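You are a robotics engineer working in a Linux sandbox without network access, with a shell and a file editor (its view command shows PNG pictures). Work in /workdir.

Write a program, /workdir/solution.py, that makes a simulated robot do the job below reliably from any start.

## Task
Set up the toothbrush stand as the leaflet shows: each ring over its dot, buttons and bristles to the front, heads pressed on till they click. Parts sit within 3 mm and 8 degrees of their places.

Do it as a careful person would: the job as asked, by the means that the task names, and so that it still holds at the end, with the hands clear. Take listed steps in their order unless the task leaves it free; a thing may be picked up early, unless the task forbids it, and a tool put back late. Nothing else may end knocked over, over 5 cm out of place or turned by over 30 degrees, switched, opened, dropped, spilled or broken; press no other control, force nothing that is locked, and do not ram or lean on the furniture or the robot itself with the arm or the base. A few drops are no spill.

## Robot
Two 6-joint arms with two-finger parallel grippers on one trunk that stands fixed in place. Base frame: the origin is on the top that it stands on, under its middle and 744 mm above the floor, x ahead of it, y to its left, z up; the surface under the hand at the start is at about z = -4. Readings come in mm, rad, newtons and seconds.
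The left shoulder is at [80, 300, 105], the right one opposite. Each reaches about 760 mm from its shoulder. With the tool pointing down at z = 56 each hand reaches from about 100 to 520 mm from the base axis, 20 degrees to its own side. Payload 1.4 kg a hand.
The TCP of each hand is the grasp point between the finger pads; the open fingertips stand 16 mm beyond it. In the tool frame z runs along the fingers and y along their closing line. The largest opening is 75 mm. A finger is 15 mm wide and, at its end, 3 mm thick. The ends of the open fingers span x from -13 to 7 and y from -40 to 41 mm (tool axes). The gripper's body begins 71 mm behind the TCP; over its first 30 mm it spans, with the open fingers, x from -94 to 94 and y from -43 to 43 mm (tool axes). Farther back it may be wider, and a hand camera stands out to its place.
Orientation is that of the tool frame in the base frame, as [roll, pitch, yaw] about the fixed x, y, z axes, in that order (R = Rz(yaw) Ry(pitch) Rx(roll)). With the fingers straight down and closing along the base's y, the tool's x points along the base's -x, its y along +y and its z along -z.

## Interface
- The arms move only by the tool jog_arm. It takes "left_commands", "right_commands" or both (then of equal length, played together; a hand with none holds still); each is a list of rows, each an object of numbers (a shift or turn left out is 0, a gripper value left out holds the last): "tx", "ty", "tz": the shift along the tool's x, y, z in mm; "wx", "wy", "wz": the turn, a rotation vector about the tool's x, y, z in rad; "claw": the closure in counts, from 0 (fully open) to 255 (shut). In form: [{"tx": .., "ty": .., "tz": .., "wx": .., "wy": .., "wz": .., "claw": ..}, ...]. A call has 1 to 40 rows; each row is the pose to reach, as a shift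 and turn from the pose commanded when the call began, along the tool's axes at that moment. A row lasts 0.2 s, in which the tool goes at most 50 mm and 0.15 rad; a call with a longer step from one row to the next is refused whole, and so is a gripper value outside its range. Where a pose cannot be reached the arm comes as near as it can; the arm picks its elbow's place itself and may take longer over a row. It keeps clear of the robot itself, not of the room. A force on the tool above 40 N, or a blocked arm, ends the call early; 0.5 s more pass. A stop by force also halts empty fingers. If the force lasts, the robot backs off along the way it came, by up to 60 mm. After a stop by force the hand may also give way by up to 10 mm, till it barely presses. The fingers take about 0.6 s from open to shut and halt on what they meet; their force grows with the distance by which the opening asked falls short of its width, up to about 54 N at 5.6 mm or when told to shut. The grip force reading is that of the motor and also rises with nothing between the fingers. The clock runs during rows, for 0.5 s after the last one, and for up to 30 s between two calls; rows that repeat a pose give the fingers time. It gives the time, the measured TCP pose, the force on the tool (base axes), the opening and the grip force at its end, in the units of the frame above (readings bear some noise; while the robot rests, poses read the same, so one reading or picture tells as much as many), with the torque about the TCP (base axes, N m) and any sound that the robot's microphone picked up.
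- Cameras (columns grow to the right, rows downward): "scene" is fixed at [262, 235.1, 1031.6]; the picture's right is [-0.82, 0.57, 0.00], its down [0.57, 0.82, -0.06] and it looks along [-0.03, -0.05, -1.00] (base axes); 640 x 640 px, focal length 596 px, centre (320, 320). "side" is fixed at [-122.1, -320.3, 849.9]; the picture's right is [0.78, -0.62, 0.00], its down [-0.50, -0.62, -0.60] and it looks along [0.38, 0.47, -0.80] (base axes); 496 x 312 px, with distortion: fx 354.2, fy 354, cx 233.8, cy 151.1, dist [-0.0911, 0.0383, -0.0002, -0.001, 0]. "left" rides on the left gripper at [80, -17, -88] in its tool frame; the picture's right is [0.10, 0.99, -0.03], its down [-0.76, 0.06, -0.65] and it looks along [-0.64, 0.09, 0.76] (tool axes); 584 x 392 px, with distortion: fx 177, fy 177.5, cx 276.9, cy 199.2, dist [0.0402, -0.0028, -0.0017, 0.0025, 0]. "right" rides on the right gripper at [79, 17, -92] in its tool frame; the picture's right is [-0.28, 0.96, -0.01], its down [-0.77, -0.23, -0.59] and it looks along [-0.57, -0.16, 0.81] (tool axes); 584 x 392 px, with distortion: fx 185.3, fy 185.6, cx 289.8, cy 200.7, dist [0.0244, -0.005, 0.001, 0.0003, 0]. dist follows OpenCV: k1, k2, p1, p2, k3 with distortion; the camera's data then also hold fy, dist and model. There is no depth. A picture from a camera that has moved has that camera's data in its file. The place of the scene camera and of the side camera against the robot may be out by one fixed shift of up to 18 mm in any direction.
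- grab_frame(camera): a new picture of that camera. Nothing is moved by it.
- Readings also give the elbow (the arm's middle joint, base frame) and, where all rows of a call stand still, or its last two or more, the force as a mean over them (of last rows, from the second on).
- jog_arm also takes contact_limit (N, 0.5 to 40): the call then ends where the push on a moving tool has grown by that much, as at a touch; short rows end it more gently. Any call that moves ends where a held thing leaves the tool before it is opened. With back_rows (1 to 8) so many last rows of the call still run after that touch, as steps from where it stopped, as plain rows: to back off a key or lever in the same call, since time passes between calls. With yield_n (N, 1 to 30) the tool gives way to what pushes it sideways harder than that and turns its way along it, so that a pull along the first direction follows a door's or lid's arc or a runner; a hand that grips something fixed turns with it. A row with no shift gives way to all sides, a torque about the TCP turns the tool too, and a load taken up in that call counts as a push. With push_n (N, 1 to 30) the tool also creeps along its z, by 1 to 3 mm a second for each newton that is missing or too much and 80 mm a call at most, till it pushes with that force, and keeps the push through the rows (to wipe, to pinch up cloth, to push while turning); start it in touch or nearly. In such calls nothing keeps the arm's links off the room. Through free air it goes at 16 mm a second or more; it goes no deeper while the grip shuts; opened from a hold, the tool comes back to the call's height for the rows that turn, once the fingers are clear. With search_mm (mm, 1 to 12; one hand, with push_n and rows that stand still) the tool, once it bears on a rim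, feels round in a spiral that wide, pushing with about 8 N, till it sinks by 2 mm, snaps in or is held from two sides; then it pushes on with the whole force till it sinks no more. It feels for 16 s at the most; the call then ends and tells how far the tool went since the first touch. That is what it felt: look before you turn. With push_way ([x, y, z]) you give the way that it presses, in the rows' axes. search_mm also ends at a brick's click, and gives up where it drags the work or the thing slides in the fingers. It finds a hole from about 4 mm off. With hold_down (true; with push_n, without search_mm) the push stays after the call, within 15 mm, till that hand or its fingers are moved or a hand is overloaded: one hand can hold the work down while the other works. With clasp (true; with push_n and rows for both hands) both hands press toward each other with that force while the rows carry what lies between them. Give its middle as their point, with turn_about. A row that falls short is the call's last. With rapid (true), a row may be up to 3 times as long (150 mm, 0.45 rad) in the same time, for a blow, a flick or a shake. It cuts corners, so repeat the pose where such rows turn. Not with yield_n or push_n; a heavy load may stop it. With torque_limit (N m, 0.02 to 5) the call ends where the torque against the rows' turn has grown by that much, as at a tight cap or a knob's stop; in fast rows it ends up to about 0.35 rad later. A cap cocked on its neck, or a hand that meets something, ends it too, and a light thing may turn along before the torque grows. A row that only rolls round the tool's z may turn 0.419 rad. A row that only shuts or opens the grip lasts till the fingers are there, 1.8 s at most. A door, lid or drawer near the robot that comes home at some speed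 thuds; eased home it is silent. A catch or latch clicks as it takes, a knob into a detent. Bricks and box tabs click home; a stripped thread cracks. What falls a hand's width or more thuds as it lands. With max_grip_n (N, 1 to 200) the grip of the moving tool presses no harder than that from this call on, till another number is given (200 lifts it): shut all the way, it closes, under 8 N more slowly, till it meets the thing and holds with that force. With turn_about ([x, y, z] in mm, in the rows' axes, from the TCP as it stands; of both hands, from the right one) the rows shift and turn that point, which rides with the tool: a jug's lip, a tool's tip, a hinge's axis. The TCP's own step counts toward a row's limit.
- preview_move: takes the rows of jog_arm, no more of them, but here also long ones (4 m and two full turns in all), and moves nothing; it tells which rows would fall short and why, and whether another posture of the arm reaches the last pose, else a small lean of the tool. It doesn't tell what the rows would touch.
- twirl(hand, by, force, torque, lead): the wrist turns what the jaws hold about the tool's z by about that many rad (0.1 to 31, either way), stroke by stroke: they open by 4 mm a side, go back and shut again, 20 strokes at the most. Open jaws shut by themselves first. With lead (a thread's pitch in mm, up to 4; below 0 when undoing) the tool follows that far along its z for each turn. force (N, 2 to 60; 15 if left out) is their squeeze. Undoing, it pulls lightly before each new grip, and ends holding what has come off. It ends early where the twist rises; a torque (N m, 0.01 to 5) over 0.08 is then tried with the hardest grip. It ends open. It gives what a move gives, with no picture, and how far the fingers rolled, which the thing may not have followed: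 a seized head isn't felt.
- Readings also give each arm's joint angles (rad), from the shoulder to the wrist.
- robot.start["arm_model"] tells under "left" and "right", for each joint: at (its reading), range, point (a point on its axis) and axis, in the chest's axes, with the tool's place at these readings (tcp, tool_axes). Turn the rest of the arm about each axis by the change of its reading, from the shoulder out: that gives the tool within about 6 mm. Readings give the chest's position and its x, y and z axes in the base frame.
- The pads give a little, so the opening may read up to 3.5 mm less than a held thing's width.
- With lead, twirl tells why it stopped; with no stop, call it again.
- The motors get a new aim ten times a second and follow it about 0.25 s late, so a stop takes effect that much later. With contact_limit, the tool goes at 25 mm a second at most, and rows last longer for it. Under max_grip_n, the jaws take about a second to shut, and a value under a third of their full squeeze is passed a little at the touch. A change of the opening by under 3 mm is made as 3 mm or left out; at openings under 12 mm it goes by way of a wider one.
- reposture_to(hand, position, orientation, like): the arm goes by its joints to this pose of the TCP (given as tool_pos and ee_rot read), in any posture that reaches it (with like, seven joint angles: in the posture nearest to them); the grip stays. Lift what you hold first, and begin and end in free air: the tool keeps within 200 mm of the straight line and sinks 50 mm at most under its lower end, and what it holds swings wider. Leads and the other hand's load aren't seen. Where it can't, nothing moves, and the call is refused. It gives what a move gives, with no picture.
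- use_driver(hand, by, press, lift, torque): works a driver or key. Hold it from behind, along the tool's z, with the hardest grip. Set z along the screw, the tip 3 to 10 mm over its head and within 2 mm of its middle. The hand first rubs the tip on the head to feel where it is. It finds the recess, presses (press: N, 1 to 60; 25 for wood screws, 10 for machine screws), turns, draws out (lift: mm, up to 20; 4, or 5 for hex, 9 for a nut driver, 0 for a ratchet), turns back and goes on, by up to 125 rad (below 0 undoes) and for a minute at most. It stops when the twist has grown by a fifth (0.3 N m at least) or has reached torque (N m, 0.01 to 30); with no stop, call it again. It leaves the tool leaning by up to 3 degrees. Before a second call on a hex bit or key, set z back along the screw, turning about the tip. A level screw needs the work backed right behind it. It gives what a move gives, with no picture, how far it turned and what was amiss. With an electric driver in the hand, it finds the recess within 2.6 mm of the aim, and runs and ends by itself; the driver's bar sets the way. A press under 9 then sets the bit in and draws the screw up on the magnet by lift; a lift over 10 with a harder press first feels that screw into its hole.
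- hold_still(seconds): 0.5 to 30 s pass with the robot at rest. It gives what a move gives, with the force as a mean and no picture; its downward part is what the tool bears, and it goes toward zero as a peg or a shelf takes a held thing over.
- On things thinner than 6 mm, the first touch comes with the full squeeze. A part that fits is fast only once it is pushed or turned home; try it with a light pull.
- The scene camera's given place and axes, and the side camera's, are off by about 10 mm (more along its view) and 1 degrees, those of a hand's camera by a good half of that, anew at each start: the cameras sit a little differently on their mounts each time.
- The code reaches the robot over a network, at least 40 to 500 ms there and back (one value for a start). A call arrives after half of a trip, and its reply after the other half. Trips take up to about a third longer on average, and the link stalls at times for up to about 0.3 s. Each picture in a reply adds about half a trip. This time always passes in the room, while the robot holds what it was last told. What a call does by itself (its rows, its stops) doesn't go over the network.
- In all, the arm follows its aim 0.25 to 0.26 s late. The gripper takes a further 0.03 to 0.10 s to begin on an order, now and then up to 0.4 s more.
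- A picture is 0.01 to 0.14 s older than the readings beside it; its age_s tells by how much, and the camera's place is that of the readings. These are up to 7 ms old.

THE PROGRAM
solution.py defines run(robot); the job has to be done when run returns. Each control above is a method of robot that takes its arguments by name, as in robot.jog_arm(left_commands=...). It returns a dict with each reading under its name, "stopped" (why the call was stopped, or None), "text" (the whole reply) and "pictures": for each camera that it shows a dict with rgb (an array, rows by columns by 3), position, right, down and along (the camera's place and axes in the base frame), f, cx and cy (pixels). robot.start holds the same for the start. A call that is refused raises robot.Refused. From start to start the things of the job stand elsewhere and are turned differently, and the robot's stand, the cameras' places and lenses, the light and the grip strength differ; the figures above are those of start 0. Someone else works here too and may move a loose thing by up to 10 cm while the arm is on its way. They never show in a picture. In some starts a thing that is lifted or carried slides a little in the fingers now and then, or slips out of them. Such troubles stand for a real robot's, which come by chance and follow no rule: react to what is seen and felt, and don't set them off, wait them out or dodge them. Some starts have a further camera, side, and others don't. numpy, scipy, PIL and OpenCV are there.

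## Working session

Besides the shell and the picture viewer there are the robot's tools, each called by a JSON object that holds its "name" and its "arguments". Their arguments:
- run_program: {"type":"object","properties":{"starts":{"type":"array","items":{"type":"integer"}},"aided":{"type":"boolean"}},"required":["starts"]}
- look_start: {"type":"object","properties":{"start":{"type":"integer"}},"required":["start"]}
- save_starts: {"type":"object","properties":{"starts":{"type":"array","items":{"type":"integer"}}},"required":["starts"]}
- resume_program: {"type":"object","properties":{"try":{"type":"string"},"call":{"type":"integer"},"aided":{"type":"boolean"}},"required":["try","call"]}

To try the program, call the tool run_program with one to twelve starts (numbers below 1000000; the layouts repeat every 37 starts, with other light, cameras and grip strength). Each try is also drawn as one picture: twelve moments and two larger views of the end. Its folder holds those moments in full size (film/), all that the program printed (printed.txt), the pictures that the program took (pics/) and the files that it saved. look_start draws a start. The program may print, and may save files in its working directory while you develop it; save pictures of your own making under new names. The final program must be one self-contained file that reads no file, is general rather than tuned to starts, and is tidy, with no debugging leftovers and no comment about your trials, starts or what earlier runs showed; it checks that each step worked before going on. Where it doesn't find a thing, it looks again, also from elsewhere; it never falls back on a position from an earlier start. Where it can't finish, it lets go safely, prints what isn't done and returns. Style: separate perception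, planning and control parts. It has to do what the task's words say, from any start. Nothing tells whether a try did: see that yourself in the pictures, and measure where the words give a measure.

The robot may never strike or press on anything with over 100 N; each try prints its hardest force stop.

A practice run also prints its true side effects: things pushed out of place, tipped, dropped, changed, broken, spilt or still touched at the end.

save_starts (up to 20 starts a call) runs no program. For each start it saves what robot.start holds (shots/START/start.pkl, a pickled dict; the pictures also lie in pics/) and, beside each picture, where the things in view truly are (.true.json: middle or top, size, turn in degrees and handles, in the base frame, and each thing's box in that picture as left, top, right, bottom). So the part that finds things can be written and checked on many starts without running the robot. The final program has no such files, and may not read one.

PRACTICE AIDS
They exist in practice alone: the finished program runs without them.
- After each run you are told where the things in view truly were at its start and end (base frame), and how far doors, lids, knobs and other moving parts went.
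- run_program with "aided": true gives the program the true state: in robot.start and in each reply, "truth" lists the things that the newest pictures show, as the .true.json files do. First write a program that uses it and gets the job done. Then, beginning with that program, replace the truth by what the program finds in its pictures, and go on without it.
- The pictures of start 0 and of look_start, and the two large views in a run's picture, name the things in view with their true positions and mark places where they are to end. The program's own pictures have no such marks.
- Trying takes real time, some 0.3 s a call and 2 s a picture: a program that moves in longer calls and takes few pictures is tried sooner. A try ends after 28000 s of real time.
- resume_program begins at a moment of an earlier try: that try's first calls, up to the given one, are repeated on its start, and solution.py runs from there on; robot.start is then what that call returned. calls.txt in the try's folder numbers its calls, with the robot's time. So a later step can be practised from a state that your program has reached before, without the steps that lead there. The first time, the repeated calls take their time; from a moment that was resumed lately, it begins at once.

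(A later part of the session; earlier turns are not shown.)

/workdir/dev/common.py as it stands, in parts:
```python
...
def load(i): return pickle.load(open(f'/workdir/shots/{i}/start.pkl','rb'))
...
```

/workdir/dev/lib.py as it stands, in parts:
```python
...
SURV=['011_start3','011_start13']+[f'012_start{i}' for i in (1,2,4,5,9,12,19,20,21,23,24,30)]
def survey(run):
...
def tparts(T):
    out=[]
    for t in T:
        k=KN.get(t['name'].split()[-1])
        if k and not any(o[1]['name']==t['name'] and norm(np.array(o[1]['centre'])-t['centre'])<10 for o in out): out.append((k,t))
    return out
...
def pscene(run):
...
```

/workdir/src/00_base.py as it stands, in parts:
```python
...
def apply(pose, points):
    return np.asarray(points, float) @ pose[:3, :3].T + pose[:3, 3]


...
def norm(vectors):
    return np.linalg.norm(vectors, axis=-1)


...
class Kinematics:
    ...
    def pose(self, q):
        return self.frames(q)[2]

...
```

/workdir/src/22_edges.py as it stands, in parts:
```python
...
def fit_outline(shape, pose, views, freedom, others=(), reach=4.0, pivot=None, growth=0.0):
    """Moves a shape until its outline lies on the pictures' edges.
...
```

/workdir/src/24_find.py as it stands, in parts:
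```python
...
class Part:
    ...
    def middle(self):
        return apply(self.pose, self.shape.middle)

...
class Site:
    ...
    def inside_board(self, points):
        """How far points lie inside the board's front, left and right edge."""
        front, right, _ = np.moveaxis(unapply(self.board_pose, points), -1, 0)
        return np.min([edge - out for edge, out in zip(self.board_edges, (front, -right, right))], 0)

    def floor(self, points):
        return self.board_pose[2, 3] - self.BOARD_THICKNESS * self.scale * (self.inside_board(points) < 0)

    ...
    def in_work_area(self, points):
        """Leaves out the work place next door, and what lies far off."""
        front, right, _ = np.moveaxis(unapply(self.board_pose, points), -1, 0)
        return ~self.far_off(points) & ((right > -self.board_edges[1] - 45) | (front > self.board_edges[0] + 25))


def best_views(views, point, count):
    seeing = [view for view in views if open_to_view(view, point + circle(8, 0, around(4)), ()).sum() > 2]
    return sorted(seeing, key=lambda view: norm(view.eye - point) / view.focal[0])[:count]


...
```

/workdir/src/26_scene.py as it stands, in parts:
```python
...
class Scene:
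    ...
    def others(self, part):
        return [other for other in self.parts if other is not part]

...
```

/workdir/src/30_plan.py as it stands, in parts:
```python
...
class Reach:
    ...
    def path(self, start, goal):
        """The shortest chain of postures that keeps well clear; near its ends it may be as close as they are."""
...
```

```bash
cd /workdir && cat src/30_plan.py src/50_arm.py
```

```text
# ======================================================================================
# Planning: free room, paths, viewpoints and grips
# ======================================================================================

class Terrain:
    """The heights of all that stands around, grown by several margins."""

    STEP, LOW, HIGH = 2.0, np.array([-400, -1050]), np.array([900, 1050])
    MARGINS = np.array([0, 2, 4, 6, 8, 12, 16, 22])
    TALL = 2000

    def __init__(self, scene):
        self.scene = scene
        site, ground = scene.site, level_grid(self.LOW, self.HIGH, self.STEP, 0)
        self.floor = np.float32(site.floor(ground))
        at_home = (abs(ground[..., 1]) < 440) & (ground[..., 0] < 440)
        self.fixed = np.float32(np.select([site.far_off(ground) & ~at_home, ~site.in_work_area(ground)],
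                                          [self.TALL, self.floor + 130], -self.TALL))
        robot = [(circle(radius, 0, around(16)), top) for radius, top in ((58, 50), (36, 105), (30, self.TALL))]
        for foot in ((60, 300, 0), (60, -300, 0)):
            robot += [(foot + circle(1, 0, around(4)) * [57, 150, 0], 5), (foot + circle(40, 0, around(16)), 120)]
        self.fixed = np.maximum(self.fixed, self.paint(robot + scene.clutter))
        self.layers = None

    def paint(self, slabs):
        heights = np.full(self.floor.shape, -self.TALL, np.float32)
        for outline, top in sorted(slabs, key=lambda slab: slab[1]):
            cells = np.int32(16 * (outline[:, :2] - self.LOW) / self.STEP)[:, ::-1].copy()
            cv2.fillConvexPoly(heights, cv2.convexHull(cells), float(top), shift=4)
        return heights

    def with_things(self, parts, clouds=()):
        """The terrain with the stand, some parts and some convex clouds of points on it."""
        site = self.scene.site
        clouds = list(clouds) + [apply(site.pose, site.shape.creases[:, 0])]
        for spots, size in ((SOCKETS, SOCKET_SIZE), (CUP_SEATS, CUP_SEAT_SIZE)):
            clouds += list(apply(site.pose, site.scale * (spots[:, None] + circle(*size, around(16)))))
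        for part in parts:
            clouds += list(apply(part.pose, part.shape.rims()))
        terrain = copy.copy(self)
        heights = np.maximum(self.fixed, self.paint([(cloud, cloud[:, 2].max() + 1) for cloud in clouds]))
        layers = []
        for margin in range(2, self.MARGINS[-1] + 1, 2):
            brush = cv2.MORPH_RECT if margin % 4 == 0 else cv2.MORPH_CROSS
            heights = cv2.dilate(heights, cv2.getStructuringElement(brush, (3, 3)))
            if margin in self.MARGINS:
                layers.append(heights.ravel() + margin)
        terrain.layers = np.array(layers)
        return terrain

    def room(self, clouds):
        """For each cloud of points, the margin that it keeps from things and its height over the floor."""
        index = np.clip(np.rint((clouds[..., :2] - np.float32(self.LOW)) / self.STEP).astype(np.int32),
                        0, np.int32(self.floor.shape) - 1)
        cells, heights = index[..., 0] * self.floor.shape[1] + index[..., 1], clouds[..., 2]
        close = heights <= self.layers[-1][cells]
        passed = np.full(cells.shape, len(self.layers), np.int8)
        passed[close] = (heights[close] > self.layers[:, cells[close]]).sum(0)
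        return self.MARGINS[passed.min(1)], (heights - self.floor.ravel()[cells]).min(1)


class Reach:
    """What one arm can do in a terrain, with a given opening and load. The load is a cloud in the tool's frame."""

    LEVERS = np.array([380, 330, 330, 220, 170, 100])

    def __init__(self, calibration, shape, terrain, opening, load=None):
        self.calibration, self.kinematics = calibration, calibration.kinematics
        self.shape, self.terrain, self.opening, self.load = shape, terrain, opening, load
        self.random = np.random.default_rng(0)

    def room(self, joints):
        """For each posture, the margin that the arm keeps from things and its height over the floor."""
        margins, heights = np.zeros(len(joints)), np.zeros(len(joints))
        for first in range(0, len(joints), 200):
            batch = slice(first, first + 200)
            tools = self.calibration.tool_at(joints[batch])
            hand, links = self.shape.skin(joints[batch], tools, self.opening)
            if self.load is not None:
                hand = np.concatenate([hand, apply_all(tools, self.load)], 1)
            margins[batch], heights[batch] = self.terrain.room(np.concatenate([hand, links], 1))
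            margins[batch] *= self.shape.gap_to_links(joints[batch], hand[:, ::5]) > 12
        return margins, heights

    def clearance(self, joints):
        return np.minimum(*self.room(joints))

    def travel(self, first, second):
        return norm((first - second) * self.LEVERS)

    def detours(self, joints):
        """Postures above a posture, with the hand tipped outward as its height needs."""
        tool, outward = self.calibration.tool_at(joints), circle(1, 0, joints[0])
        poses = [shifted(turned_about(tool[:3, 3], tip * np.cross(outward, UP)) @ tool, rise * UP - back * outward)
                 for rise, tip, back in itertools.product((40, 90, 150, 220), (0, 0.3, 0.6), (0, 70))]
        return np.vstack([self.calibration.joints_for(np.array(poses)), np.r_[joints[0], PARKED[1:]]])

    def path(self, start, goal):
        """The shortest chain of postures that keeps well clear; near its ends it may be as close as they are."""
        scattered = self.random.uniform([0, -0.9, 0.8, 0.4, -0.8, -1.5], [1, 0.5, 2.2, 1.45, 0.8, 1.5], (30, 6))
        scattered[:, 0] = start[0] + scattered[:, 0] * (goal[0] - start[0])
        stops = np.vstack([self.detours(start), self.detours(goal), self.detours((start + goal) / 2), scattered])
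        stops = stops[self.kinematics.slack(stops) > 0.04]
        ends = np.array([start, goal])
        close = self.clearance(ends)

        def is_clear(joints, gain):
            away = self.travel(joints[:, None], ends)
            needed = np.minimum(close - 3 - 10 * (close <= 0) + gain * away, self.terrain.MARGINS[-1] * min(1, 5 * gain))
            return self.clearance(joints) >= needed.min(1)

        for gain in (0.2, 0.08, 0.03):
            nodes = np.vstack([ends, stops[is_clear(stops, gain)]])
            costs, checked = self.travel(nodes[:, None], nodes) + 40, set()
            for _ in range(250):
                parents = dijkstra(costs, indices=1, return_predecessors=True)[1]
                if parents[0] < 0:
                    break
                chain = [0]
                while chain[-1] != 1:
                    chain.append(parents[chain[-1]])
                for a, b in (pair for pair in itertools.pairwise(chain) if pair not in checked):
                    if not is_clear(np.linspace(nodes[a], nodes[b], int(costs[a, b] / 10)), gain).all():
                        costs[a, b] = costs[b, a] = np.inf
                        break
                    checked.add((a, b))
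                else:
                    return nodes[chain[1:]]
        raise Trouble("there is no clear way for the arm")

    def viewpoint(self, lens, here, target, size, liking):
        """The best posture from which the camera sees a ball around a target, with its cost.

        The liking gives costs for offsets from the target to the camera.
        """
        count, pick = 5000, self.random.uniform
        rotations = (rot_z(heading(target - self.kinematics.base) + pick(-0.7, 0.7, count))
                     @ rot_y(np.pi - pick(-0.5, 1.3, count)) @ rot_x(pick(-0.9, 0.9, count)) @ rot_z(pick(-1.9, 1.9, count)))
        distances = np.exp(pick(np.log(65), np.log(420), count))
        spots = lens.eye + lens.rays(pick(0.12, 0.88, (count, 2)) * lens.size) * distances[:, None]
        ball = size * np.vstack([np.eye(3), -np.eye(3), np.zeros(3)])
        framed = lens.shows(lens.project(spots[:, None] + ball), 8).all(1)
        tools = make_pose(rotations, target - np.einsum("nij,nj->ni", rotations, spots))
        joints = self.calibration.joints_for(tools)
        offsets = (tools @ lens.pose)[:, :3, 3] - target
        off_centre = norm((lens.project(spots) - lens.centre) / lens.focal)
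        costs = liking(offsets) + self.travel(joints, here) / 1500 + 0.25 * off_centre ** 2
        order = np.flatnonzero(framed & (self.kinematics.slack(joints) > 0.08))
        order = order[np.argsort(costs[order])][:400]
        steps = np.linspace((1.5 * size + 10) / distances[order], 1, 40, axis=1)
        good = ((self.clearance(joints[order]) >= 16)
                & (self.terrain.room(target + steps[..., None] * offsets[order, None])[0] > 0))
        return (costs[order[good][0]], joints[order[good][0]]) if good.any() else (np.inf, None)


@dataclass(frozen=True)
class Hold:
    """How a kind of part is held: the height on its axis, how far beyond the TCP that point lies,
    the squeeze, the usual lean of the hand, and how deep the part goes into its seat."""
    height: float
    depth: float
    squeeze: float
    lean: float
    plunge: float


HOLDS = {HANDLE: Hold(90, 6, 200, 0.35, 22), RING: Hold(4.5, 13.5, 15, 0.3, 29), HEAD: Hold(22, 7, 200, 0.3, 20),
         COVER: Hold(18, 8, 10, 0.4, 25), CUP: Hold(64, 0, 15, 0.3, 8)}
LEANS, BEARINGS = np.radians(np.arange(-180, 180, 6)), np.radians(np.arange(0, 360, 7.5))
PARKED = np.array([0, -0.6, 1.7, 1.3, 0, 0])
HOVER = 9.0


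def open_width(part):
    return 2 * max(part.kind.radius * part.shape.scale, 9.5) + 14


def all_grips(part):
    """Tool poses in a part's frame, by lean and bearing; the fingers close across its axis."""
    hold = HOLDS[part.kind]
    rotations = rot_z(BEARINGS) @ rot_y(np.pi - LEANS)[:, None]
    depth = max(hold.depth, 19 - part.kind.radius) if part.lying else hold.depth
    return make_pose(rotations, hold.height * part.shape.scale * UP - depth * rotations[..., 2])


def grip_costs(reach, part, pose, rise):
    """How awkward each grip is with a part in a pose, and lifted from there; infinite where it cannot be done."""
    tools = pose @ all_grips(part)
    joints, lifted = (reach.calibration.joints_for(shifted(tools, height * UP)) for height in (0, rise))
    slack = np.minimum(reach.kinematics.slack(joints), reach.kinematics.slack(lifted))
    slant = abs(tools[..., 2, 1])
    able = (slack > 0.06) & (tools[..., 2, 2] < 0.3) & (slant < 0.25) & (reach.travel(joints, lifted) < 40 + 4 * rise)
    margins, heights = reach.room(joints[able])
    costs = np.full(able.shape, np.inf)
    costs[able] = np.where((margins > 0) & (heights > 0.7), 12 / np.maximum(margins, 1) ** 1.5, np.inf)
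    costs[able] += 0.04 / slack[able] + 3 * slant[able] + 0.1 * joints[able, 4] ** 2
    return costs + (norm(pose[:2, 3] - reach.kinematics.base[:2]) / 600) ** 4


@dataclass
class Transfer:
    """A plan to move a part: the tool's pose in the part's frame, and the turn that the part is left with."""
    cost: float
    grip: np.ndarray
    spin: float


def best_transfer(part, taking, putting, keep_facing):
    """Pairs the costs of taking and of putting down. A keyed part should arrive facing the right way."""
    spins = wrap(BEARINGS[None] - BEARINGS[:, None])
    costs = (taking[:, :, None] + putting[:, None] + keep_facing * (2.5 * (abs(spins) > 0.01) + 0.8 * abs(spins))
             + 0.8 * abs(LEANS - HOLDS[part.kind].lean)[:, None, None])
    lean, take, put = np.unravel_index(costs.argmin(), costs.shape)
    return Transfer(costs.min(), all_grips(part)[lean, take], spins[take, put])


def standoff(reach, tool):
    """A posture from which the open hand can slide to a tool pose along a straight line."""
    back = unit(tool[:3, 2] * [-1, -1, 0] + 0.01 * tool[:3, 0])
    best_cost, best = np.inf, None
    for direction in (-tool[:3, 2], UP, unit(back + UP), back):
        distances = np.arange(0, 121, 6.0)
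        joints = reach.calibration.joints_for(shifted(tool, distances[:, None] * direction))
        joints = joints[np.logical_and.accumulate(reach.kinematics.slack(joints) > 0.03)]
        margins, heights = reach.room(joints)
        for k in range(4, len(joints)):
            squeezed = (margins[:k] < min(margins[0], 4)).any()
            cost = distances[k] / 60 + 16 / max(min(margins[k], heights[k], 16), 0.1) + 20 * squeezed
            if cost < best_cost:
                best_cost, best = cost, joints[k]
    if best is None:
        raise Trouble("there is no room to draw the hand back")
    return best


# ======================================================================================
# Control: one arm
# ======================================================================================

class Arm:
    """Moves one soft arm. Tool poses that go in and out are true ones, not those of the motors."""

    ROWS_PER_CALL = 40
    STIFFNESS = np.array([100.0, 100.0, 100.0, 10.0, 10.0, 10.0])

    def __init__(self, robot, hand):
        self.robot, self.hand = robot, hand
        self.kinematics = Kinematics(robot.start, hand)
        self.reading = robot.start
        self.command = self.joints
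        picture = robot.start["pictures"].get(hand) or self.picture()
        self.calibration = ArmCalibration(self.kinematics, invert(self.read_pose) @ View(hand, picture).pose)
        self.drag = 1e-3 * np.array([[6, 8, 11, 11, 7, 7], [-6, -10, -10, -15, -7, -7]])
        self.heard = []

    @property
    def read_pose(self):
        rotation = Rotation.from_euler("xyz", self.reading[self.hand + "_ee_rot"]).as_matrix()
        return make_pose(rotation, self.reading[self.hand + "_tool_pos"])

    @property
    def joints(self):
        return self.kinematics.solve(self.read_pose)

    @property
    def posture(self):
        return Posture(self.joints, self.command - self.joints)

    @property
    def true_joints(self):
        return self.calibration.true_joints(self.posture)

    @property
    def tool(self):
        return self.calibration.tool_at(self.true_joints)

    @property
    def opening(self):
        return self.reading[self.hand + "_gripper_width"]

    @property
    def force(self):
        return np.array(self.reading.get(self.hand + "_mean force", self.reading[self.hand + "_wrist_force"]))

    def picture(self):
        return self.robot.grab_frame(camera=self.hand)["pictures"][self.hand]

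    def look(self):
        view = View(self.hand, self.picture())
        joints = self.kinematics.solve(view.pose @ invert(self.calibration.stated_mount))
        view.posture = Posture(joints, self.command - joints)
        view.tool = self.calibration.tool_at(self.calibration.true_joints(view.posture))
        view.pose = view.tool @ self.calibration.mount
        view.opening = self.opening
        view.blocked = ndimage.binary_dilation(view.rgb.mean(2) < 0)
        view.blocked[200:] = True
        return view

    def note(self, reply):
        self.reading = reply
        if reply.get("stopped"):
            debug("STOPPED", reply["stopped"])
            self.command = self.joints

    def rest(self, seconds=0.5):
        self.note(self.robot.hold_still(seconds=seconds))

    def anchor(self):
        """Makes the commanded pose known again, by asking for the present pose outright."""
        pose = self.read_pose
        reply = self.robot.reposture_to(hand=self.hand, position=pose[:3, 3].tolist(),
                                        orientation=self.reading[self.hand + "_ee_rot"],
                                        like=self.reading[self.hand + "_joint angles"])
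        self.command = self.kinematics.solve(pose)
        self.note(reply)

    def play(self, commands, opening=None, **options):
        """Sends motor postures, one a row. Returns whether they all ran."""
        for first in range(0, len(commands), self.ROWS_PER_CALL):
            batch = np.array(commands[first:first + self.ROWS_PER_CALL])
            steps = invert(self.kinematics.pose(self.command)) @ self.kinematics.pose(batch)
            rows = [dict(zip(("tx", "ty", "tz", "wx", "wy", "wz"), row))
                    for row in np.hstack([steps[:, :3, 3], rot_log(steps[:, :3, :3])]).tolist()]
            if opening is not None:
                for row in rows:
                    row["claw"] = float(np.clip((76 - opening) / 0.3, 0, 255))
            self.command = batch[-1]
            self.note(self.robot.jog_arm(**{self.hand + "_commands": rows}, **options))
            if self.reading.get("stopped"):
                return False
        return True

    def rows_between(self, first, last, stride):
        """Postures from one to another, so spaced that the tool goes one stride in each row."""
        poses = self.kinematics.pose(np.linspace(first, last, 9))
        steps = invert(poses[:-1]) @ poses[1:]
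        length = 8 * np.maximum(norm(steps[:, :3, 3]), 330 * norm(rot_log(steps[:, :3, :3]))).max()
        return list(np.linspace(first, last, int(length / stride) + 2)[1:])

    def command_for(self, target, motion):
        """The motor command that brings the true joints to a target against their friction."""
        share = np.clip(0.5 + motion / 0.003, 0, 1)
        pull = share * self.drag[0] + (1 - share) * self.drag[1]
        return 2 * target - self.calibration.true_joints(Posture(target, pull)) + pull

    def follow(self, waypoints, stride=35.0, dwell=3):
        """Moves through true joint postures, and learns the joints' friction from where it ends."""
        here, command, rows = self.true_joints, self.command, []
        for target in waypoints:
            motion, here = target - here, target
            rows += self.rows_between(command, self.command_for(target, motion), stride)
            command = rows[-1]
        if not self.play(rows + [command] * dwell):
            raise Trouble(f"the {self.hand} arm was stopped: {self.reading['stopped']}")
        pull = self.command - self.joints
        for side, moved in enumerate((motion > 0.004, motion < -0.004)):
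            sound = moved & (abs(pull - self.drag[side]) < 0.02) & (dwell >= 3)
            self.drag[side] += 0.4 * sound * (pull - self.drag[side])

    def settle(self, tool, point=(0, 0, 0), tolerance=0.7, tries=5):
        """Nudges the tool until a point that rides with it is where the tool pose asks."""
        for _ in range(tries):
            miss = norm(apply(self.tool, point) - apply(tool, point))
            debug("   settle", apply(self.tool, point) - apply(tool, point), (self.true_joints - self.calibration.joints_for(tool)) * 1e3)
            if miss < tolerance and norm(rot_log(self.tool[:3, :3].T @ tool[:3, :3])) < 0.012:
                return
            self.follow([self.calibration.joints_for(tool)])

    def glide(self, tool, stride=12.0, dwell=3):
        """Moves the tool along a straight line."""
        here = self.tool
        length = max(norm(tool[:3, 3] - here[:3, 3]), 150 * norm(rot_log(here[:3, :3].T @ tool[:3, :3])))
        waypoints = self.calibration.joints_for(blend(here, tool, np.linspace(0, 1, int(length / 12) + 2)[1:]))
        if self.kinematics.slack(waypoints).min() < 0:
            raise Trouble(f"a straight move is out of the {self.hand} arm's reach")
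        self.follow(waypoints, stride, dwell)

    def set_opening(self, opening, **options):
        self.play([self.command] * 3, opening, **options)
```

```bash
cd /workdir && cat dev/lib.py dev/collect.py dev/t33.py dev/common.py dev/t34.py
```

```text
"dev: loads all src parts into one namespace"
import glob,sys,os
sys.path.insert(0,'/workdir/dev')
from common import *
np.set_printoptions(precision=2,suppress=True,linewidth=170)
def debug(*a,**k): print(*a)
for _f in sorted(glob.glob('/workdir/src/*.py')): exec(compile(open(_f).read(),_f,'exec'))
View.colours=lambda self,p:self.sample(self.rgb.astype(np.float32),p); View.doubt=.6
def rd(r,h): return make_pose(Rotation.from_euler('xyz',r[h+'_ee_rot']).as_matrix(),r[h+'_tool_pos'])
def oldviews(run):
    s=load(int(run.split('start')[1])); cal={}
    for h in HANDS: cal[h]=ArmCalibration(Kinematics(s,h),invert(rd(s,h))@View(h,s['pictures'][h]).pose)
    V=[]
    for e in runpics(run):
        if e['cam'] not in HANDS: continue
        v=View(e['cam'],e['pic']); k=cal[v.name].kinematics; q=k.solve(v.pose@invert(cal[v.name].stated_mount))
        v.posture=Posture(q,k.solve(e['cmd'])-q); v.width=e['state'][v.name+'_gripper_width']; V.append(v)
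    for h in HANDS:
        m=np.percentile([v.rgb.mean(2) for v in V if v.name==h],60,axis=0)<85
        for v in V:
            if v.name==h: v.blocked=m
    return V,cal
from scipy.optimize import least_squares
def calviews(run):
    V,cal=oldviews(run); P,vals,X=pickle.load(open(f'/workdir/dev/cal_{run}.pkl','rb'))
    for v,p in zip(V,P): v.pose=p; v.blocked=ndimage.binary_dilation(v.blocked,iterations=4)
    for h in HANDS: cal[h].values=vals[h]
    return V,cal,X
def dimfit(model,x0,views,reaches=(6,4,3,2,1.5,1.5,1.2),sig=None):
    "model(dict,view)->points,tangents,visible"
    names=list(x0); x=np.array([x0[n] for n in names],float); xs=x.copy(); sg=np.array([(sig or {}).get(n,30) for n in names])
    for reach in reaches:
        ob=[]
        for v in views:
            p,t,vis=model(dict(zip(names,x)),v); e,a,w=find_edges(v,p,t,reach); ob.append((v,e,a,np.sqrt(w*vis)))
        f=lambda x:np.concatenate([(((v.project(model(dict(zip(names,x)),v)[0])-e)*a).sum(1)*w)[w>0] for v,e,a,w in ob]+[np.repeat((x-xs)/sg/10,100)])
        r=least_squares(f,x,loss='cauchy',f_scale=reach/4,max_nfev=10); x=r.x
    print('med',np.median(abs(r.fun[:-100*len(x)])),len(r.fun)-100*len(x),{n:round(float(a),2) for n,a in zip(names,x)})
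    return dict(zip(names,x))
def overlay(v,pts,size=500,pad=8,extra=()):
    u=v.project(pts); ok=((u>0)&(u<v.size)).all(1); u0=u[ok] if ok.any() else np.array([[0,0],v.size])
    c=(u0.min(0)+u0.max(0))/2; h=(u0.max(0)-u0.min(0)).max()/2+pad; s=size/(2*h)*(-1 if v.name in HANDS else 1)
    M=np.array([[s,0,size/2-s*c[0]],[0,s,size/2-s*c[1]]]); im=cv2.warpAffine(v.rgb,M,(size,size),flags=cv2.INTER_CUBIC)
    for uu,col in [(u,(0,255,0))]+[(v.project(e),(255,0,0)) for e in extra]:
        for p in uu*s+M[:,2]: cv2.circle(im,(int(p[0]*8),int(p[1]*8)),7,col,-1,cv2.LINE_AA,3)
    return im
def sideview(v,base,w,z0,z1,res=0.25,grid=10,axis=UP):
    base=np.array(base,float); t=unit(np.cross(base-v.eye,axis)); x,z=np.meshgrid(np.arange(-w,w,res),np.arange(z1,z0,-res))
    im=np.clip(v.colours(v.project(base+x[...,None]*t+z[...,None]*axis)),0,255).astype(np.uint8)
    for zz in np.arange(np.ceil(z0/grid)*grid,z1,grid):
        r=min(int(round((z1-zz)/res)),len(im)-1); im[r,::4]=(0,255,0); cv2.putText(im,str(int(zz)),(0,r),0,0.35,(0,255,0),1)
    for xx in np.arange(np.ceil(-w/grid)*grid,w,grid): im[::4,int(round((xx+w)/res))]=(0,255,0)
    return im
def tool_rot(az,pitch,roll=0.): return rot_z(az)@rot_y(np.pi-pitch)@rot_z(roll)
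def tpose(A,p,pitch,daz=0,roll=0,az=None):
    p=np.array(p,float); return make_pose(tool_rot(heading(p-A.kinematics.base)+daz if az is None else az,pitch,roll),p)
def jgo(A,T,**k):
    q=A.calibration.joints_for(T); assert A.kinematics.slack(q)>0.02,(q,T[:3,3]); A.follow([q],**k)
def devarms(robot,run):
    vals=pickle.load(open(f'/workdir/dev/cal_{run}.pkl','rb'))[1]; AA=[Arm(robot,h) for h in HANDS]
    for A in AA:
        A.calibration.values=vals[A.hand]; p=A.tool[:3,3]
        jgo(A,tpose(A,p+[-5,0,60],0.3),dwell=0); jgo(A,tpose(A,p+[-40,0,140],0.6)); A.anchor()
    return AA
def tr(A,name,near):
    c=[t for t in A.reading['truth'] if t['name'].endswith(name)]
    t=min(c,key=lambda t:norm(np.array(t['centre'])-near)); return t
def trs(A,name,near):
    try: t=tr(A,name,near); return f"{name} {t['centre']} yaw {t['yaw']} tilt {t['tilt']} z {t['foot_top_z']}"
    except Exception: return name+' ?'
def extra(A): return {k:v for k,v in A.reading.items() if not k.startswith(('left_','right_','chest','left joints','right joints')) and k not in('text','t','truth','pictures','stopped')}
class Wrap:
    def __init__(s,robot,start): s._r=robot; s.start=start
    def __getattr__(s,k): return getattr(s._r,k)
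def resumearms(robot,run):
    vals=pickle.load(open(f'/workdir/dev/cal_{run}.pkl','rb'))[1]; W=Wrap(robot,load(int(run.split('start')[1]))); AA=[Arm(W,h) for h in HANDS]
    for A in AA: A.calibration.values=vals[A.hand]; A.rest(); A.anchor()
    return AA
def drawhulls(im,v,pieces,col,s=2):
    for hull,P in pieces:
        p=apply(P,hull.rim); p=p[unapply(v.pose,p)[:,2]>8]
        if len(p)>2: cv2.polylines(im,[cv2.convexHull(((v.project(p)+.5)*s).astype(np.int32))],True,col,1)
def loadsurvey(run):
    s,out=pickle.load(open(f'/workdir/runs/{run}/survey.pkl','rb')); cal={};sh={};V=[];F=[];tru={}
    for h in HANDS: cal[h]=ArmCalibration(Kinematics(s,h),invert(rd(s,h))@View(h,s['pictures'][h]).pose); sh[h]=ArmShape(cal[h].kinematics,cal[h].stated_mount)
    for e in out:
        v=View(e['name'],e['pic']); v.truth=e['truth']
        if v.name not in HANDS: F.append(v); continue
        c=cal[v.name]; o=HANDS[1-HANDS.index(v.name)]; q=c.kinematics.solve(v.pose@invert(c.stated_mount)); v.posture=Posture(q,e['command']-q); v.opening=e['opening']; v.other=e['other']
        pcs=sh[v.name].whole(q,c.kinematics.pose(q),e['opening']); qo=e['other'][0]
        v.blocked=ndimage.binary_dilation(v.outline_mask([apply(P,h.rim) for h,P in pcs[:8]+pcs[10:]+sh[o].whole(qo,cal[o].kinematics.pose(qo),e['other'][2])]),iterations=12); V.append(v)
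    return s,V,F,cal,sh
SURV=['011_start3','011_start13']+[f'012_start{i}' for i in (1,2,4,5,9,12,19,20,21,23,24,30)]
def survey(run):
    s,V,F,cal,sh=loadsurvey(run); f=f'/workdir/dev/cache/{run}.pkl'
    if not os.path.exists(f):
        X=calibrate_arms(V,cal); pickle.dump(([v.pose for v in V],{h:cal[h].values for h in HANDS},X),open(f,'wb'))
    P,vals,X=pickle.load(open(f,'rb'))
    for h in HANDS: cal[h].values=vals[h]
    for v,p in zip(V,P):
        v.pose=p; v.doubt=.25; c=cal[v.name]; o=HANDS[1-HANDS.index(v.name)]; v.tool=p@invert(c.mount); pcs=sh[v.name].whole(c.true_joints(v.posture),v.tool,v.opening); qo=cal[o].true_joints(Posture(v.other[0],np.zeros(6)))
        v.blocked=ndimage.binary_dilation(v.outline_mask([apply(P,h.rim) for h,P in pcs[:8]+pcs[10:]+sh[o].whole(qo,cal[o].tool_at(qo),v.other[2])]),iterations=2)
    T={}
    for v in V+F:
        for t in v.truth: T[(t['name'],round(t['centre'][0]/8),round(t['centre'][1]/8))]=t
    return s,V,F,cal,X,list(T.values())

KN={'handle':HANDLE,'ring':RING,'head':HEAD,'cover':COVER,'cup':CUP}
def tparts(T):
    out=[]
    for t in T:
        k=KN.get(t['name'].split()[-1])
        if k and not any(o[1]['name']==t['name'] and norm(np.array(o[1]['centre'])-t['centre'])<10 for o in out): out.append((k,t))
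    return out
def nearviews(V,p,n=8):
    return sorted([v for v in V if v.shows(v.project(p),8) and unapply(v.pose,p)[2]>30],key=lambda v:v.pixel_size(p))[:n]
def showfit(shape,P,v,size=300,pad=8):
    return overlay(v,apply(P,shape.outline(unapply(P,v.eye))[0]),size,pad)
def psurvey(run):
    s,V,F,cal,X,T=survey(run); sh={h:ArmShape(cal[h].kinematics,cal[h].mount) for h in HANDS}; pal=Palette(V,sh)
    for v in V: pal.balance(v)
    return V,cal,sh,pal,X,T
def untint(t): 
    g=t[...,2]*10; return np.clip(np.exp(np.stack([g+t[...,0],g,g+t[...,1]],-1))*190,0,255).astype(np.uint8)
def pscene(run):
    V,cal,sh,pal,X,T=psurvey(run); site=find_stand(V,pal); find_board(V,pal,site); S=Scene(site,pal); f=f'/workdir/dev/cache/{run}_parts.pkl'
    if not os.path.exists(f):
        D=S.discover(V)
        for d in D:
            if S.is_new(d): print('doubt',d,d.middle,d.score); S.parts.append(d)
        pickle.dump([(p.kind.name,p.colour,p.pose,p.score) for p in S.parts],open(f,'wb'))
    S.parts=[Part(KN[n],c,part_shape(KN[n],site.scale),P,sc) for n,c,P,sc in pickle.load(open(f,'rb'))]; S.map_clutter(V,X)
    return V,cal,sh,S,T
import sys; sys.path.insert(0,'/workdir/dev')
import lib; from lib import *
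lib.debug=lambda *a:None
TOUR=[(0,-.1,1.4,1.3,0,0),(-.4,-.5,1.7,1.4,0,0),(-1,-.2,1.6,1.3,-.4,.6),(-.9,-.3,1.9,1.3,-1,1.7),(-.4,-.2,1.7,1.3,-.6,1.3),(-.2,-.4,1.7,1.3,-.3,.9),(0,-.1,1.45,1.3,.6,1.1),(.2,-.7,1.9,1.3,.9,.1),
(-.9,0,1.35,1.2,0,0),(-.6,.2,1.2,1.3,.3,-.8),(-.2,-.1,1.7,1.4,.9,-.8),(0,-.5,1.95,1.3,.7,-1.5),(.2,-.2,1.8,1.3,.8,-1.8),(.2,-.3,1.7,1.3,.3,-.9)]
OUT=[(1.1,-.6,2.05,1.3,1,-1.7),(.7,-.1,1.6,1.3,.5,-.8),(1.5,-.1,1.7,1.3,.7,-1.3),(1.2,-.4,1.7,1.3,.2,-1)]
PARK=(0,-.6,1.7,1.3,0,0)
def run(robot):
    AA=[Arm(robot,h) for h in HANDS]; out=[]
    M={'left':np.ones(6),'right':np.array([-1,1,1,1,-1,-1])}
    for A in AA:
        p=A.tool[:3,3]; az=heading(p-A.kinematics.base); A.glide(make_pose(rot_z(az)@rot_y(-.55)@rot_z(-az)@A.tool[:3,:3],[p[0],p[1],255]),stride=20); A.anchor(); A.set_opening(14)
    AA[1].follow([PARK*M['right']])
    def tour(A,B,qs):
        for q in qs:
            A.follow([q*M[A.hand]],stride=45); r=robot.grab_frame(camera=A.hand)
            out.append(dict(name=A.hand,pic=r['pictures'][A.hand],command=A.command,opening=A.opening,other=(B.joints,B.command,B.opening),truth=r.get('truth'),force=A.force,read=A.joints))
        A.follow([PARK*M[A.hand]],stride=45)
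    for A,B in (AA,AA[::-1]): tour(A,B,TOUR)
    H=np.mean([t['centre'] for o in out for t in o['truth'] if t['name'].endswith('handle')],0)
    if H[1]>300: tour(*AA,OUT)
    else: tour(*AA[::-1],OUT if H[1]<230 else OUT[:2])
    for n in ('scene','side'):
        if n in robot.start['pictures']:
            r=robot.grab_frame(camera=n); out.append(dict(name=n,pic=r['pictures'][n],truth=r.get('truth')))
    pickle.dump((dict(robot.start),out),open('survey.pkl','wb'))
import lib; from lib import *
import time
lib.debug=lambda *a: (len(a[2])>1 and abs(a[2][0]-a[2][1])<.12) and print(*a)
for r in SURV[int(sys.argv[1])::2]:
    t0=time.time(); V,cal,sh,S,T=pscene(r); TP=tparts(T)
    print(r,'%.0fs'%(time.time()-t0),len(S.parts),len(TP),'worst',max(min(norm(p.middle-t['centre']) for k,t in TP if k is p.kind) for p in S.parts).round(1),[(str(p),p.pose[:3,2]) for p in S.parts if p.pose[2,2]<.9])
    t0=time.time(); G=Terrain(S); o=''
    for p in S.parts:
        TT=G.with_things(S.others(p)); best=[]
        seat=S.site.spot(CUP_SEATS[0] if p.kind is CUP else SOCKETS[1]+UP*{HANDLE:0,RING:125,HEAD:134,COVER:183}[p.kind])
        for h in HANDS:
            R=Reach(cal[h],sh[h],TT,open_width(p)); x=best_transfer(p,grip_costs(R,p,p.pose,25),grip_costs(R,p,seat,HOLDS[p.kind].plunge+HOVER),p.kind.keyed); best.append((x.cost,h,x))
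        c,h,x=min(best,key=lambda a:a[0]); o+=' | %s %s %.1f l%.1f'%(p.kind.name[:2],h[0],c,np.arctan2(-x.grip[2,0],-x.grip[2,2]))+(' s%.1f'%x.spin if p.kind.keyed and x.spin else '')
    print(o,'%.0fs'%(time.time()-t0))
import json,pickle,glob,os,numpy as np
def starts(): return sorted(int(os.path.basename(p)) for p in glob.glob('/workdir/shots/*') if os.path.exists(p+'/start.pkl'))
def load(i): return pickle.load(open(f'/workdir/shots/{i}/start.pkl','rb'))
def truth(i):
    out={}
    for f in glob.glob(f'/workdir/shots/{i}/pics/*.true.json'):
        for t in json.load(open(f))['things']:
            out[(t['name'],tuple(t['centre']))]=t
    return list(out.values())
import cv2
from PIL import Image
def montage(ims,cols,path,scale=1,labels=None):
    ims=[np.ascontiguousarray(i) for i in ims]
    if scale!=1: ims=[cv2.resize(i,None,fx=scale,fy=scale,interpolation=cv2.INTER_CUBIC if scale>1 else cv2.INTER_AREA) for i in ims]
    h=max(i.shape[0] for i in ims); w=max(i.shape[1] for i in ims); rows=-(-len(ims)//cols)
    W=np.zeros((rows*h,cols*w,3),np.uint8)
    for k,i in enumerate(ims):
        W[(k//cols)*h:(k//cols)*h+i.shape[0],(k%cols)*w:(k%cols)*w+i.shape[1]]=i
        if labels is not None: cv2.putText(W,str(labels[k]),((k%cols)*w+3,(k//cols)*h+14),0,0.5,(0,255,0),1)
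    Image.fromarray(W).save('/workdir/pics/'+path)
def runpics(run): return [e for e in pickle.load(open(f'/workdir/runs/{run}/log.pkl','rb')) if e['kind']=='pic']
import lib; from lib import *
for r in SURV:
    V,cal,sh,S,T=pscene(r); TP=tparts(T)
    A=np.array([p.middle for p in S.parts]); B=np.array([min([t['centre'] for k,t in TP if k is p.kind],key=lambda c:norm(p.middle-c)) for p in S.parts]); D=A-B
    M=np.c_[np.ones(len(A)),(B[:,:2]-[300,0])/100]; c=np.linalg.lstsq(M,D,rcond=None)[0]
    e=[]
    for p in S.parts:
        if p.kind is COVER:
            pts=apply(p.pose,p.shape.scale*np.array([circle(8,z,around(12)) for z in (1,27)])); b=[]
            for v in best_views(V,p.middle,8):
                t=v.sample(v.tints,v.project(pts))@[-1,1,0]; b.append(np.diff(np.percentile(t,25,axis=1))[0])
            e.append(np.mean(b))
    print(r[-2:],c[0],c[1],c[2],(D-M@c).std(0),np.array(e))
G=Terrain(S).with_things(S.parts); R=Reach(cal['left'],sh['left'],G,40)
q=np.array([PARKED,cal['left'].home+[0,-.3,0,0,0,0]]); h,l=sh['left'].skin(q,cal['left'].tool_at(q),40); print(h.shape,l.shape,G.room(h),G.room(l),sh['left'].gap_to_links(q,h),cal['left'].kinematics.lengths,cal['left'].kinematics.tip)
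```

View /workdir/start0/pics/000_scene.png

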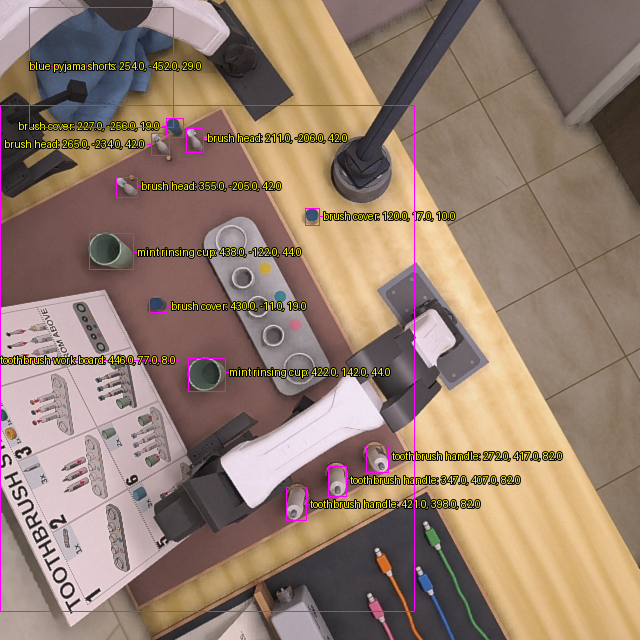

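```bash
cd /workdir && ls runs runs/012_start19 runs/010* && python3 -c "
import json
d=json.load(open('shots/0/pics/000_scene.true.json')) if __import__('os').path.exists('shots/0/pics/000_scene.true.json') else None
print(json.dumps(d)[:2500])"
```

```text
runs:
003_start0
004_start0
005_start0
005_start2
006_start0
007_start0
008_start0
009_start0
010_start0
011_start1
011_start13
011_start3
012_start1
012_start12
012_start19
012_start2
012_start20
012_start21
012_start23
012_start24
012_start30
012_start4
012_start5
012_start9

runs/010_start0:
calls.txt
film
film.png
pics
printed.txt
solution.py
views.pkl

runs/012_start19:
calls.txt
film
film.png
pics
printed.txt
solution.py
survey.pkl
{"time_s": 0.0, "things": [{"name": "toothbrush handle", "centre": [272.0, 417.0, 82.0], "size": [27.0, 27.0, 154.0], "yaw": -67.0, "tilt": 0, "foot_top_z": [5.0, 159.0], "box": [366, 445, 388, 472]}, {"name": "pink ring", "centre": [331.0, 289.0, 10.0], "size": [22.0, 21.0, 9.0], "yaw": 130.0, "tilt": 0, "foot_top_z": [5.0, 14.0]}, {"name": "brush cover", "centre": [227.0, -256.0, 19.0], "size": [24.0, 24.0, 28.0], "yaw": -1.0, "tilt": 0, "foot_top_z": [5.0, 33.0], "box": [166, 118, 183, 137]}, {"name": "toothbrush handle", "centre": [347.0, 407.0, 82.0], "size": [27.0, 27.0, 154.0], "yaw": 136.0, "tilt": 0, "foot_top_z": [5.0, 159.0], "box": [328, 466, 346, 496]}, {"name": "teal ring", "centre": [409.0, 319.0, 10.0], "size": [22.0, 21.0, 9.0], "yaw": 122.0, "tilt": 0, "foot_top_z": [5.0, 14.0]}, {"name": "brush cover", "centre": [120.0, 17.0, 10.0], "size": [24.0, 24.0, 28.0], "yaw": 54.0, "tilt": 0, "foot_top_z": [-4.0, 24.0], "box": [305, 208, 319, 225]}, {"name": "toothbrush handle", "centre": [421.0, 398.0, 82.0], "size": [27.0, 27.0, 154.0], "yaw": -140.0, "tilt": 0, "foot_top_z":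 [5.0, 159.0], "box": [286, 487, 306, 520]}, {"name": "yellow ring", "centre": [255.0, 346.0, 10.0], "size": [22.0, 21.0, 9.0], "yaw": 53.0, "tilt": 0, "foot_top_z": [5.0, 14.0]}, {"name": "brush cover", "centre": [430.0, -11.0, 19.0], "size": [24.0, 24.0, 28.0], "yaw": -177.0, "tilt": 0, "foot_top_z": [5.0, 33.0], "box": [149, 297, 167, 312]}, {"name": "mint rinsing cup", "centre": [422.0, 142.0, 44.0], "size": [54.0, 54.0, 78.0], "yaw": -120.0, "tilt": 0, "foot_top_z": [5.0, 83.0], "box": [188, 358, 225, 391]}, {"name": "mint rinsing cup", "centre": [438.0, -122.0, 44.0], "size": [54.0, 54.0, 78.0], "yaw": -122.0, "tilt": 0, "foot_top_z": [5.0, 83.0], "box": [89, 233, 133, 269]}, {"name": "brush head", "centre": [211.0, -206.0, 42.0], "size": [16.0, 17.0, 74.0], "yaw": -93.0, "tilt": 0, "foot_top_z": [5.0, 79.0], "box": [186, 128, 203, 152]}, {"name": "brush head", "centre": [265.0, -234.0, 42.0], "size": [16.0, 17.0, 74.0], "yaw": -170.0, "tilt": 0, "foot_top_z": [5.0, 79.0], "box": [151, 133, 169, 155]}, {"name": "brush head", "centre": [355.0, -205.0, 42.0], "size": [16.0, 17.0, 74.0], "yaw": -164.0, "tilt": 0, "foot_top_z": [5.0, 79.0], "box": [116, 177, 137, 197]}, {"name": "blue pyjama shorts", "centre": [254.0, -452.0, 29.0], "corners": [[137.0, -398.0, -2.0], [268.0, -581.0, -1.0], [389.0, -466.0, 4.0], [329.0, -337.0, 6.0]], "top_z": 116.0, "own_corners": [[238.0
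```

```bash
cd /workdir/dev && cat > t36.py <<'E'
import lib; from lib import *
lib.debug=lambda *a:None
for r in SURV[::2]:
    V,cal,sh,S,T=pscene(r); X=survey(r)[4]
    out=[]
    for sel in (S.site.inside_board(X)>15,(S.site.inside_board(X)<-15)&S.site.in_work_area(X)):
        P=X[sel&(abs(X[:,2]-S.site.floor(X))<7)]
        if len(P)<10: out.append(len(P)); continue
        M=np.c_[np.ones(len(P)),(P[:,:2]-[300,0])/100]
        c=least_squares(lambda c:M@c-P[:,2],[np.median(P[:,2]),0,0],loss='cauchy',f_scale=.5); out.append((len(P),c.x,np.median(abs(c.fun)).round(2)))
    near=best_views(V,S.site.pose[:3,3],14); f=fit_outline(S.site.shape,S.site.pose,near,np.diag([3,3,3,.03,.03,.03]),growth=.02)
    b=[t for t in T if 'board' in t['name']][0]
    print(r[-2:],out,f.pose[:3,2]*100,S.site.pose[2,3].round(1),[t['foot_top_z'][0] for k,t in tparts(T) if k is HANDLE][0])
E
OMP_NUM_THREADS=2 python3 t36.py
```

```text
t3 [3, 0] [ 3.16 -0.68 99.95] 4.2 8.0
t1 [2, 0] [ 4.02 -0.2  99.92] 2.0 4.0
t4 [4, 0] [ 2.61 -0.77 99.96] 5.6 8.0
t9 [4, 0] [ 3.6  -0.59 99.93] 0.6 2.0
19 [3, 0] [ 2.98 -0.32 99.96] -4.3 -1.0
21 [5, 1] [ 3.84  0.54 99.92] -1.2 -1.0
24 [3, 0] [ 2.44 -0.5  99.97] 1.0 4.0
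```

```bash
cd /workdir/dev && cat > t36.py <<'E'
import lib; from lib import *
lib.debug=lambda *a:None
for r in SURV[int(sys.argv[1])::2]:
    V,cal,sh,S,T=pscene(r); X=survey(r)[4]; TP=tparts(T); A=[];B=[];tl=[]
    for p in S.parts:
        f=fit_outline(p.shape,p.pose,best_views(V,p.middle,14),np.diag([3,3,3,.03*(p.kind is HANDLE),.03*(p.kind is HANDLE),.1]),S.others(p),reach=2.5)
        t=min([t for k,t in TP if k is p.kind],key=lambda t:norm(p.middle-t['centre']))
        if p.lying: continue
        A.append(apply(f.pose,p.shape.middle)); B.append(np.r_[t['centre'][:2],t['foot_top_z'][0]+p.shape.middle[2]])
        if p.kind is HANDLE: tl.append(f.pose[:2,2]*100)
    A=np.array(A);B=np.array(B);D=A-B;M=np.c_[np.ones(len(A)),(B[:,:2]-[300,0])/100]; c=np.linalg.lstsq(M,D,rcond=None)[0]
    print(r[-2:],len(X),c[0],c[1],c[2],(D-M@c).std(0),'handle tilt',np.mean(tl,0))
E
(OMP_NUM_THREADS=1 python3 t36.py 0 > o0.txt & OMP_NUM_THREADS=1 python3 t36.py 1 > o1.txt; wait; cat o0.txt o1.txt)
```

```text
t3 288 [-2.02  1.2  -4.44] [ 0.2  -0.23 -1.82] [0.16 0.26 0.2 ] [0.89 0.36 0.57] handle tilt [ 1.62 -0.07]
t1 346 [-1.93 -0.61 -4.04] [ 0.19  0.21 -1.51] [-0.35  0.1   0.44] [0.5  0.36 0.54] handle tilt [ 1.57 -0.27]
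t4 448 [-1.07  0.87 -2.99] [ 0.02  0.13 -0.57] [-0.04 -0.13  0.1 ] [0.54 0.38 0.6 ] handle tilt [ 0.84 -0.18]
t9 437 [-2.32  0.15 -2.9 ] [ 0.08  0.27 -1.63] [-0.25  0.07  0.15] [0.88 0.53 0.54] handle tilt [ 1.75 -0.03]
19 443 [-1.68  0.7  -4.17] [-0.1  -0.35 -1.17] [ 0.18  0.22 -0.07] [0.74 0.39 0.46] handle tilt [1.2  0.07]
21 368 [-2.1   0.19 -1.41] [-0.15 -0.18 -2.07] [ 0.06  0.01 -0.17] [0.87 0.33 0.98] handle tilt [2.16 0.4 ]
24 513 [-3.31 -0.54 -2.87] [ 0.3   0.56 -1.66] [-0.55  0.19  0.37] [0.58 0.47 0.9 ] handle tilt [ 1.94 -0.19]
13 546 [-2.19  0.22 -3.26] [ 1.13  0.4  -1.07] [-0.16  0.49  0.06] [1.08 0.62 1.5 ] handle tilt [ 1.98 -0.59]
t2 459 [-1.46 -0.36 -3.01] [ 0.16  0.14 -0.66] [-0.1   0.08  0.  ] [0.57 0.39 0.71] handle tilt [ 0.62 -0.26]
t5 355 [-2.84  0.04 -2.39] [ 0.01  0.27 -2.23] [-0.38  0.04  0.21] [0.97 0.39 0.58] handle tilt [ 2.   -0.46]
12 439 [ 0.01  1.02 -4.57] [ 0.61 -0.61 -1.1 ] [ 0.6   0.2  -0.27] [0.88 0.26 0.89] handle tilt [1.33 0.6 ]
20 427 [-1.29  0.26 -2.13] [-0.12 -0.65 -0.98] [ 0.28 -0.04 -0.03] [0.62 0.5  0.49] handle tilt [1.28 0.2 ]
23 726 [-2.37  0.48 -2.15] [-0.44 -0.67 -0.28] [ 0.12 -0.11  0.27] [0.48 0.84 1.31] handle tilt [ 0.93 -0.01]
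30 377 [-0.5   0.65 -2.48] [ 0.08  0.48 -1.03] [-0.31  0.02  0.24] [0.73 0.46 0.5 ] handle tilt [ 1.13 -0.34]
```

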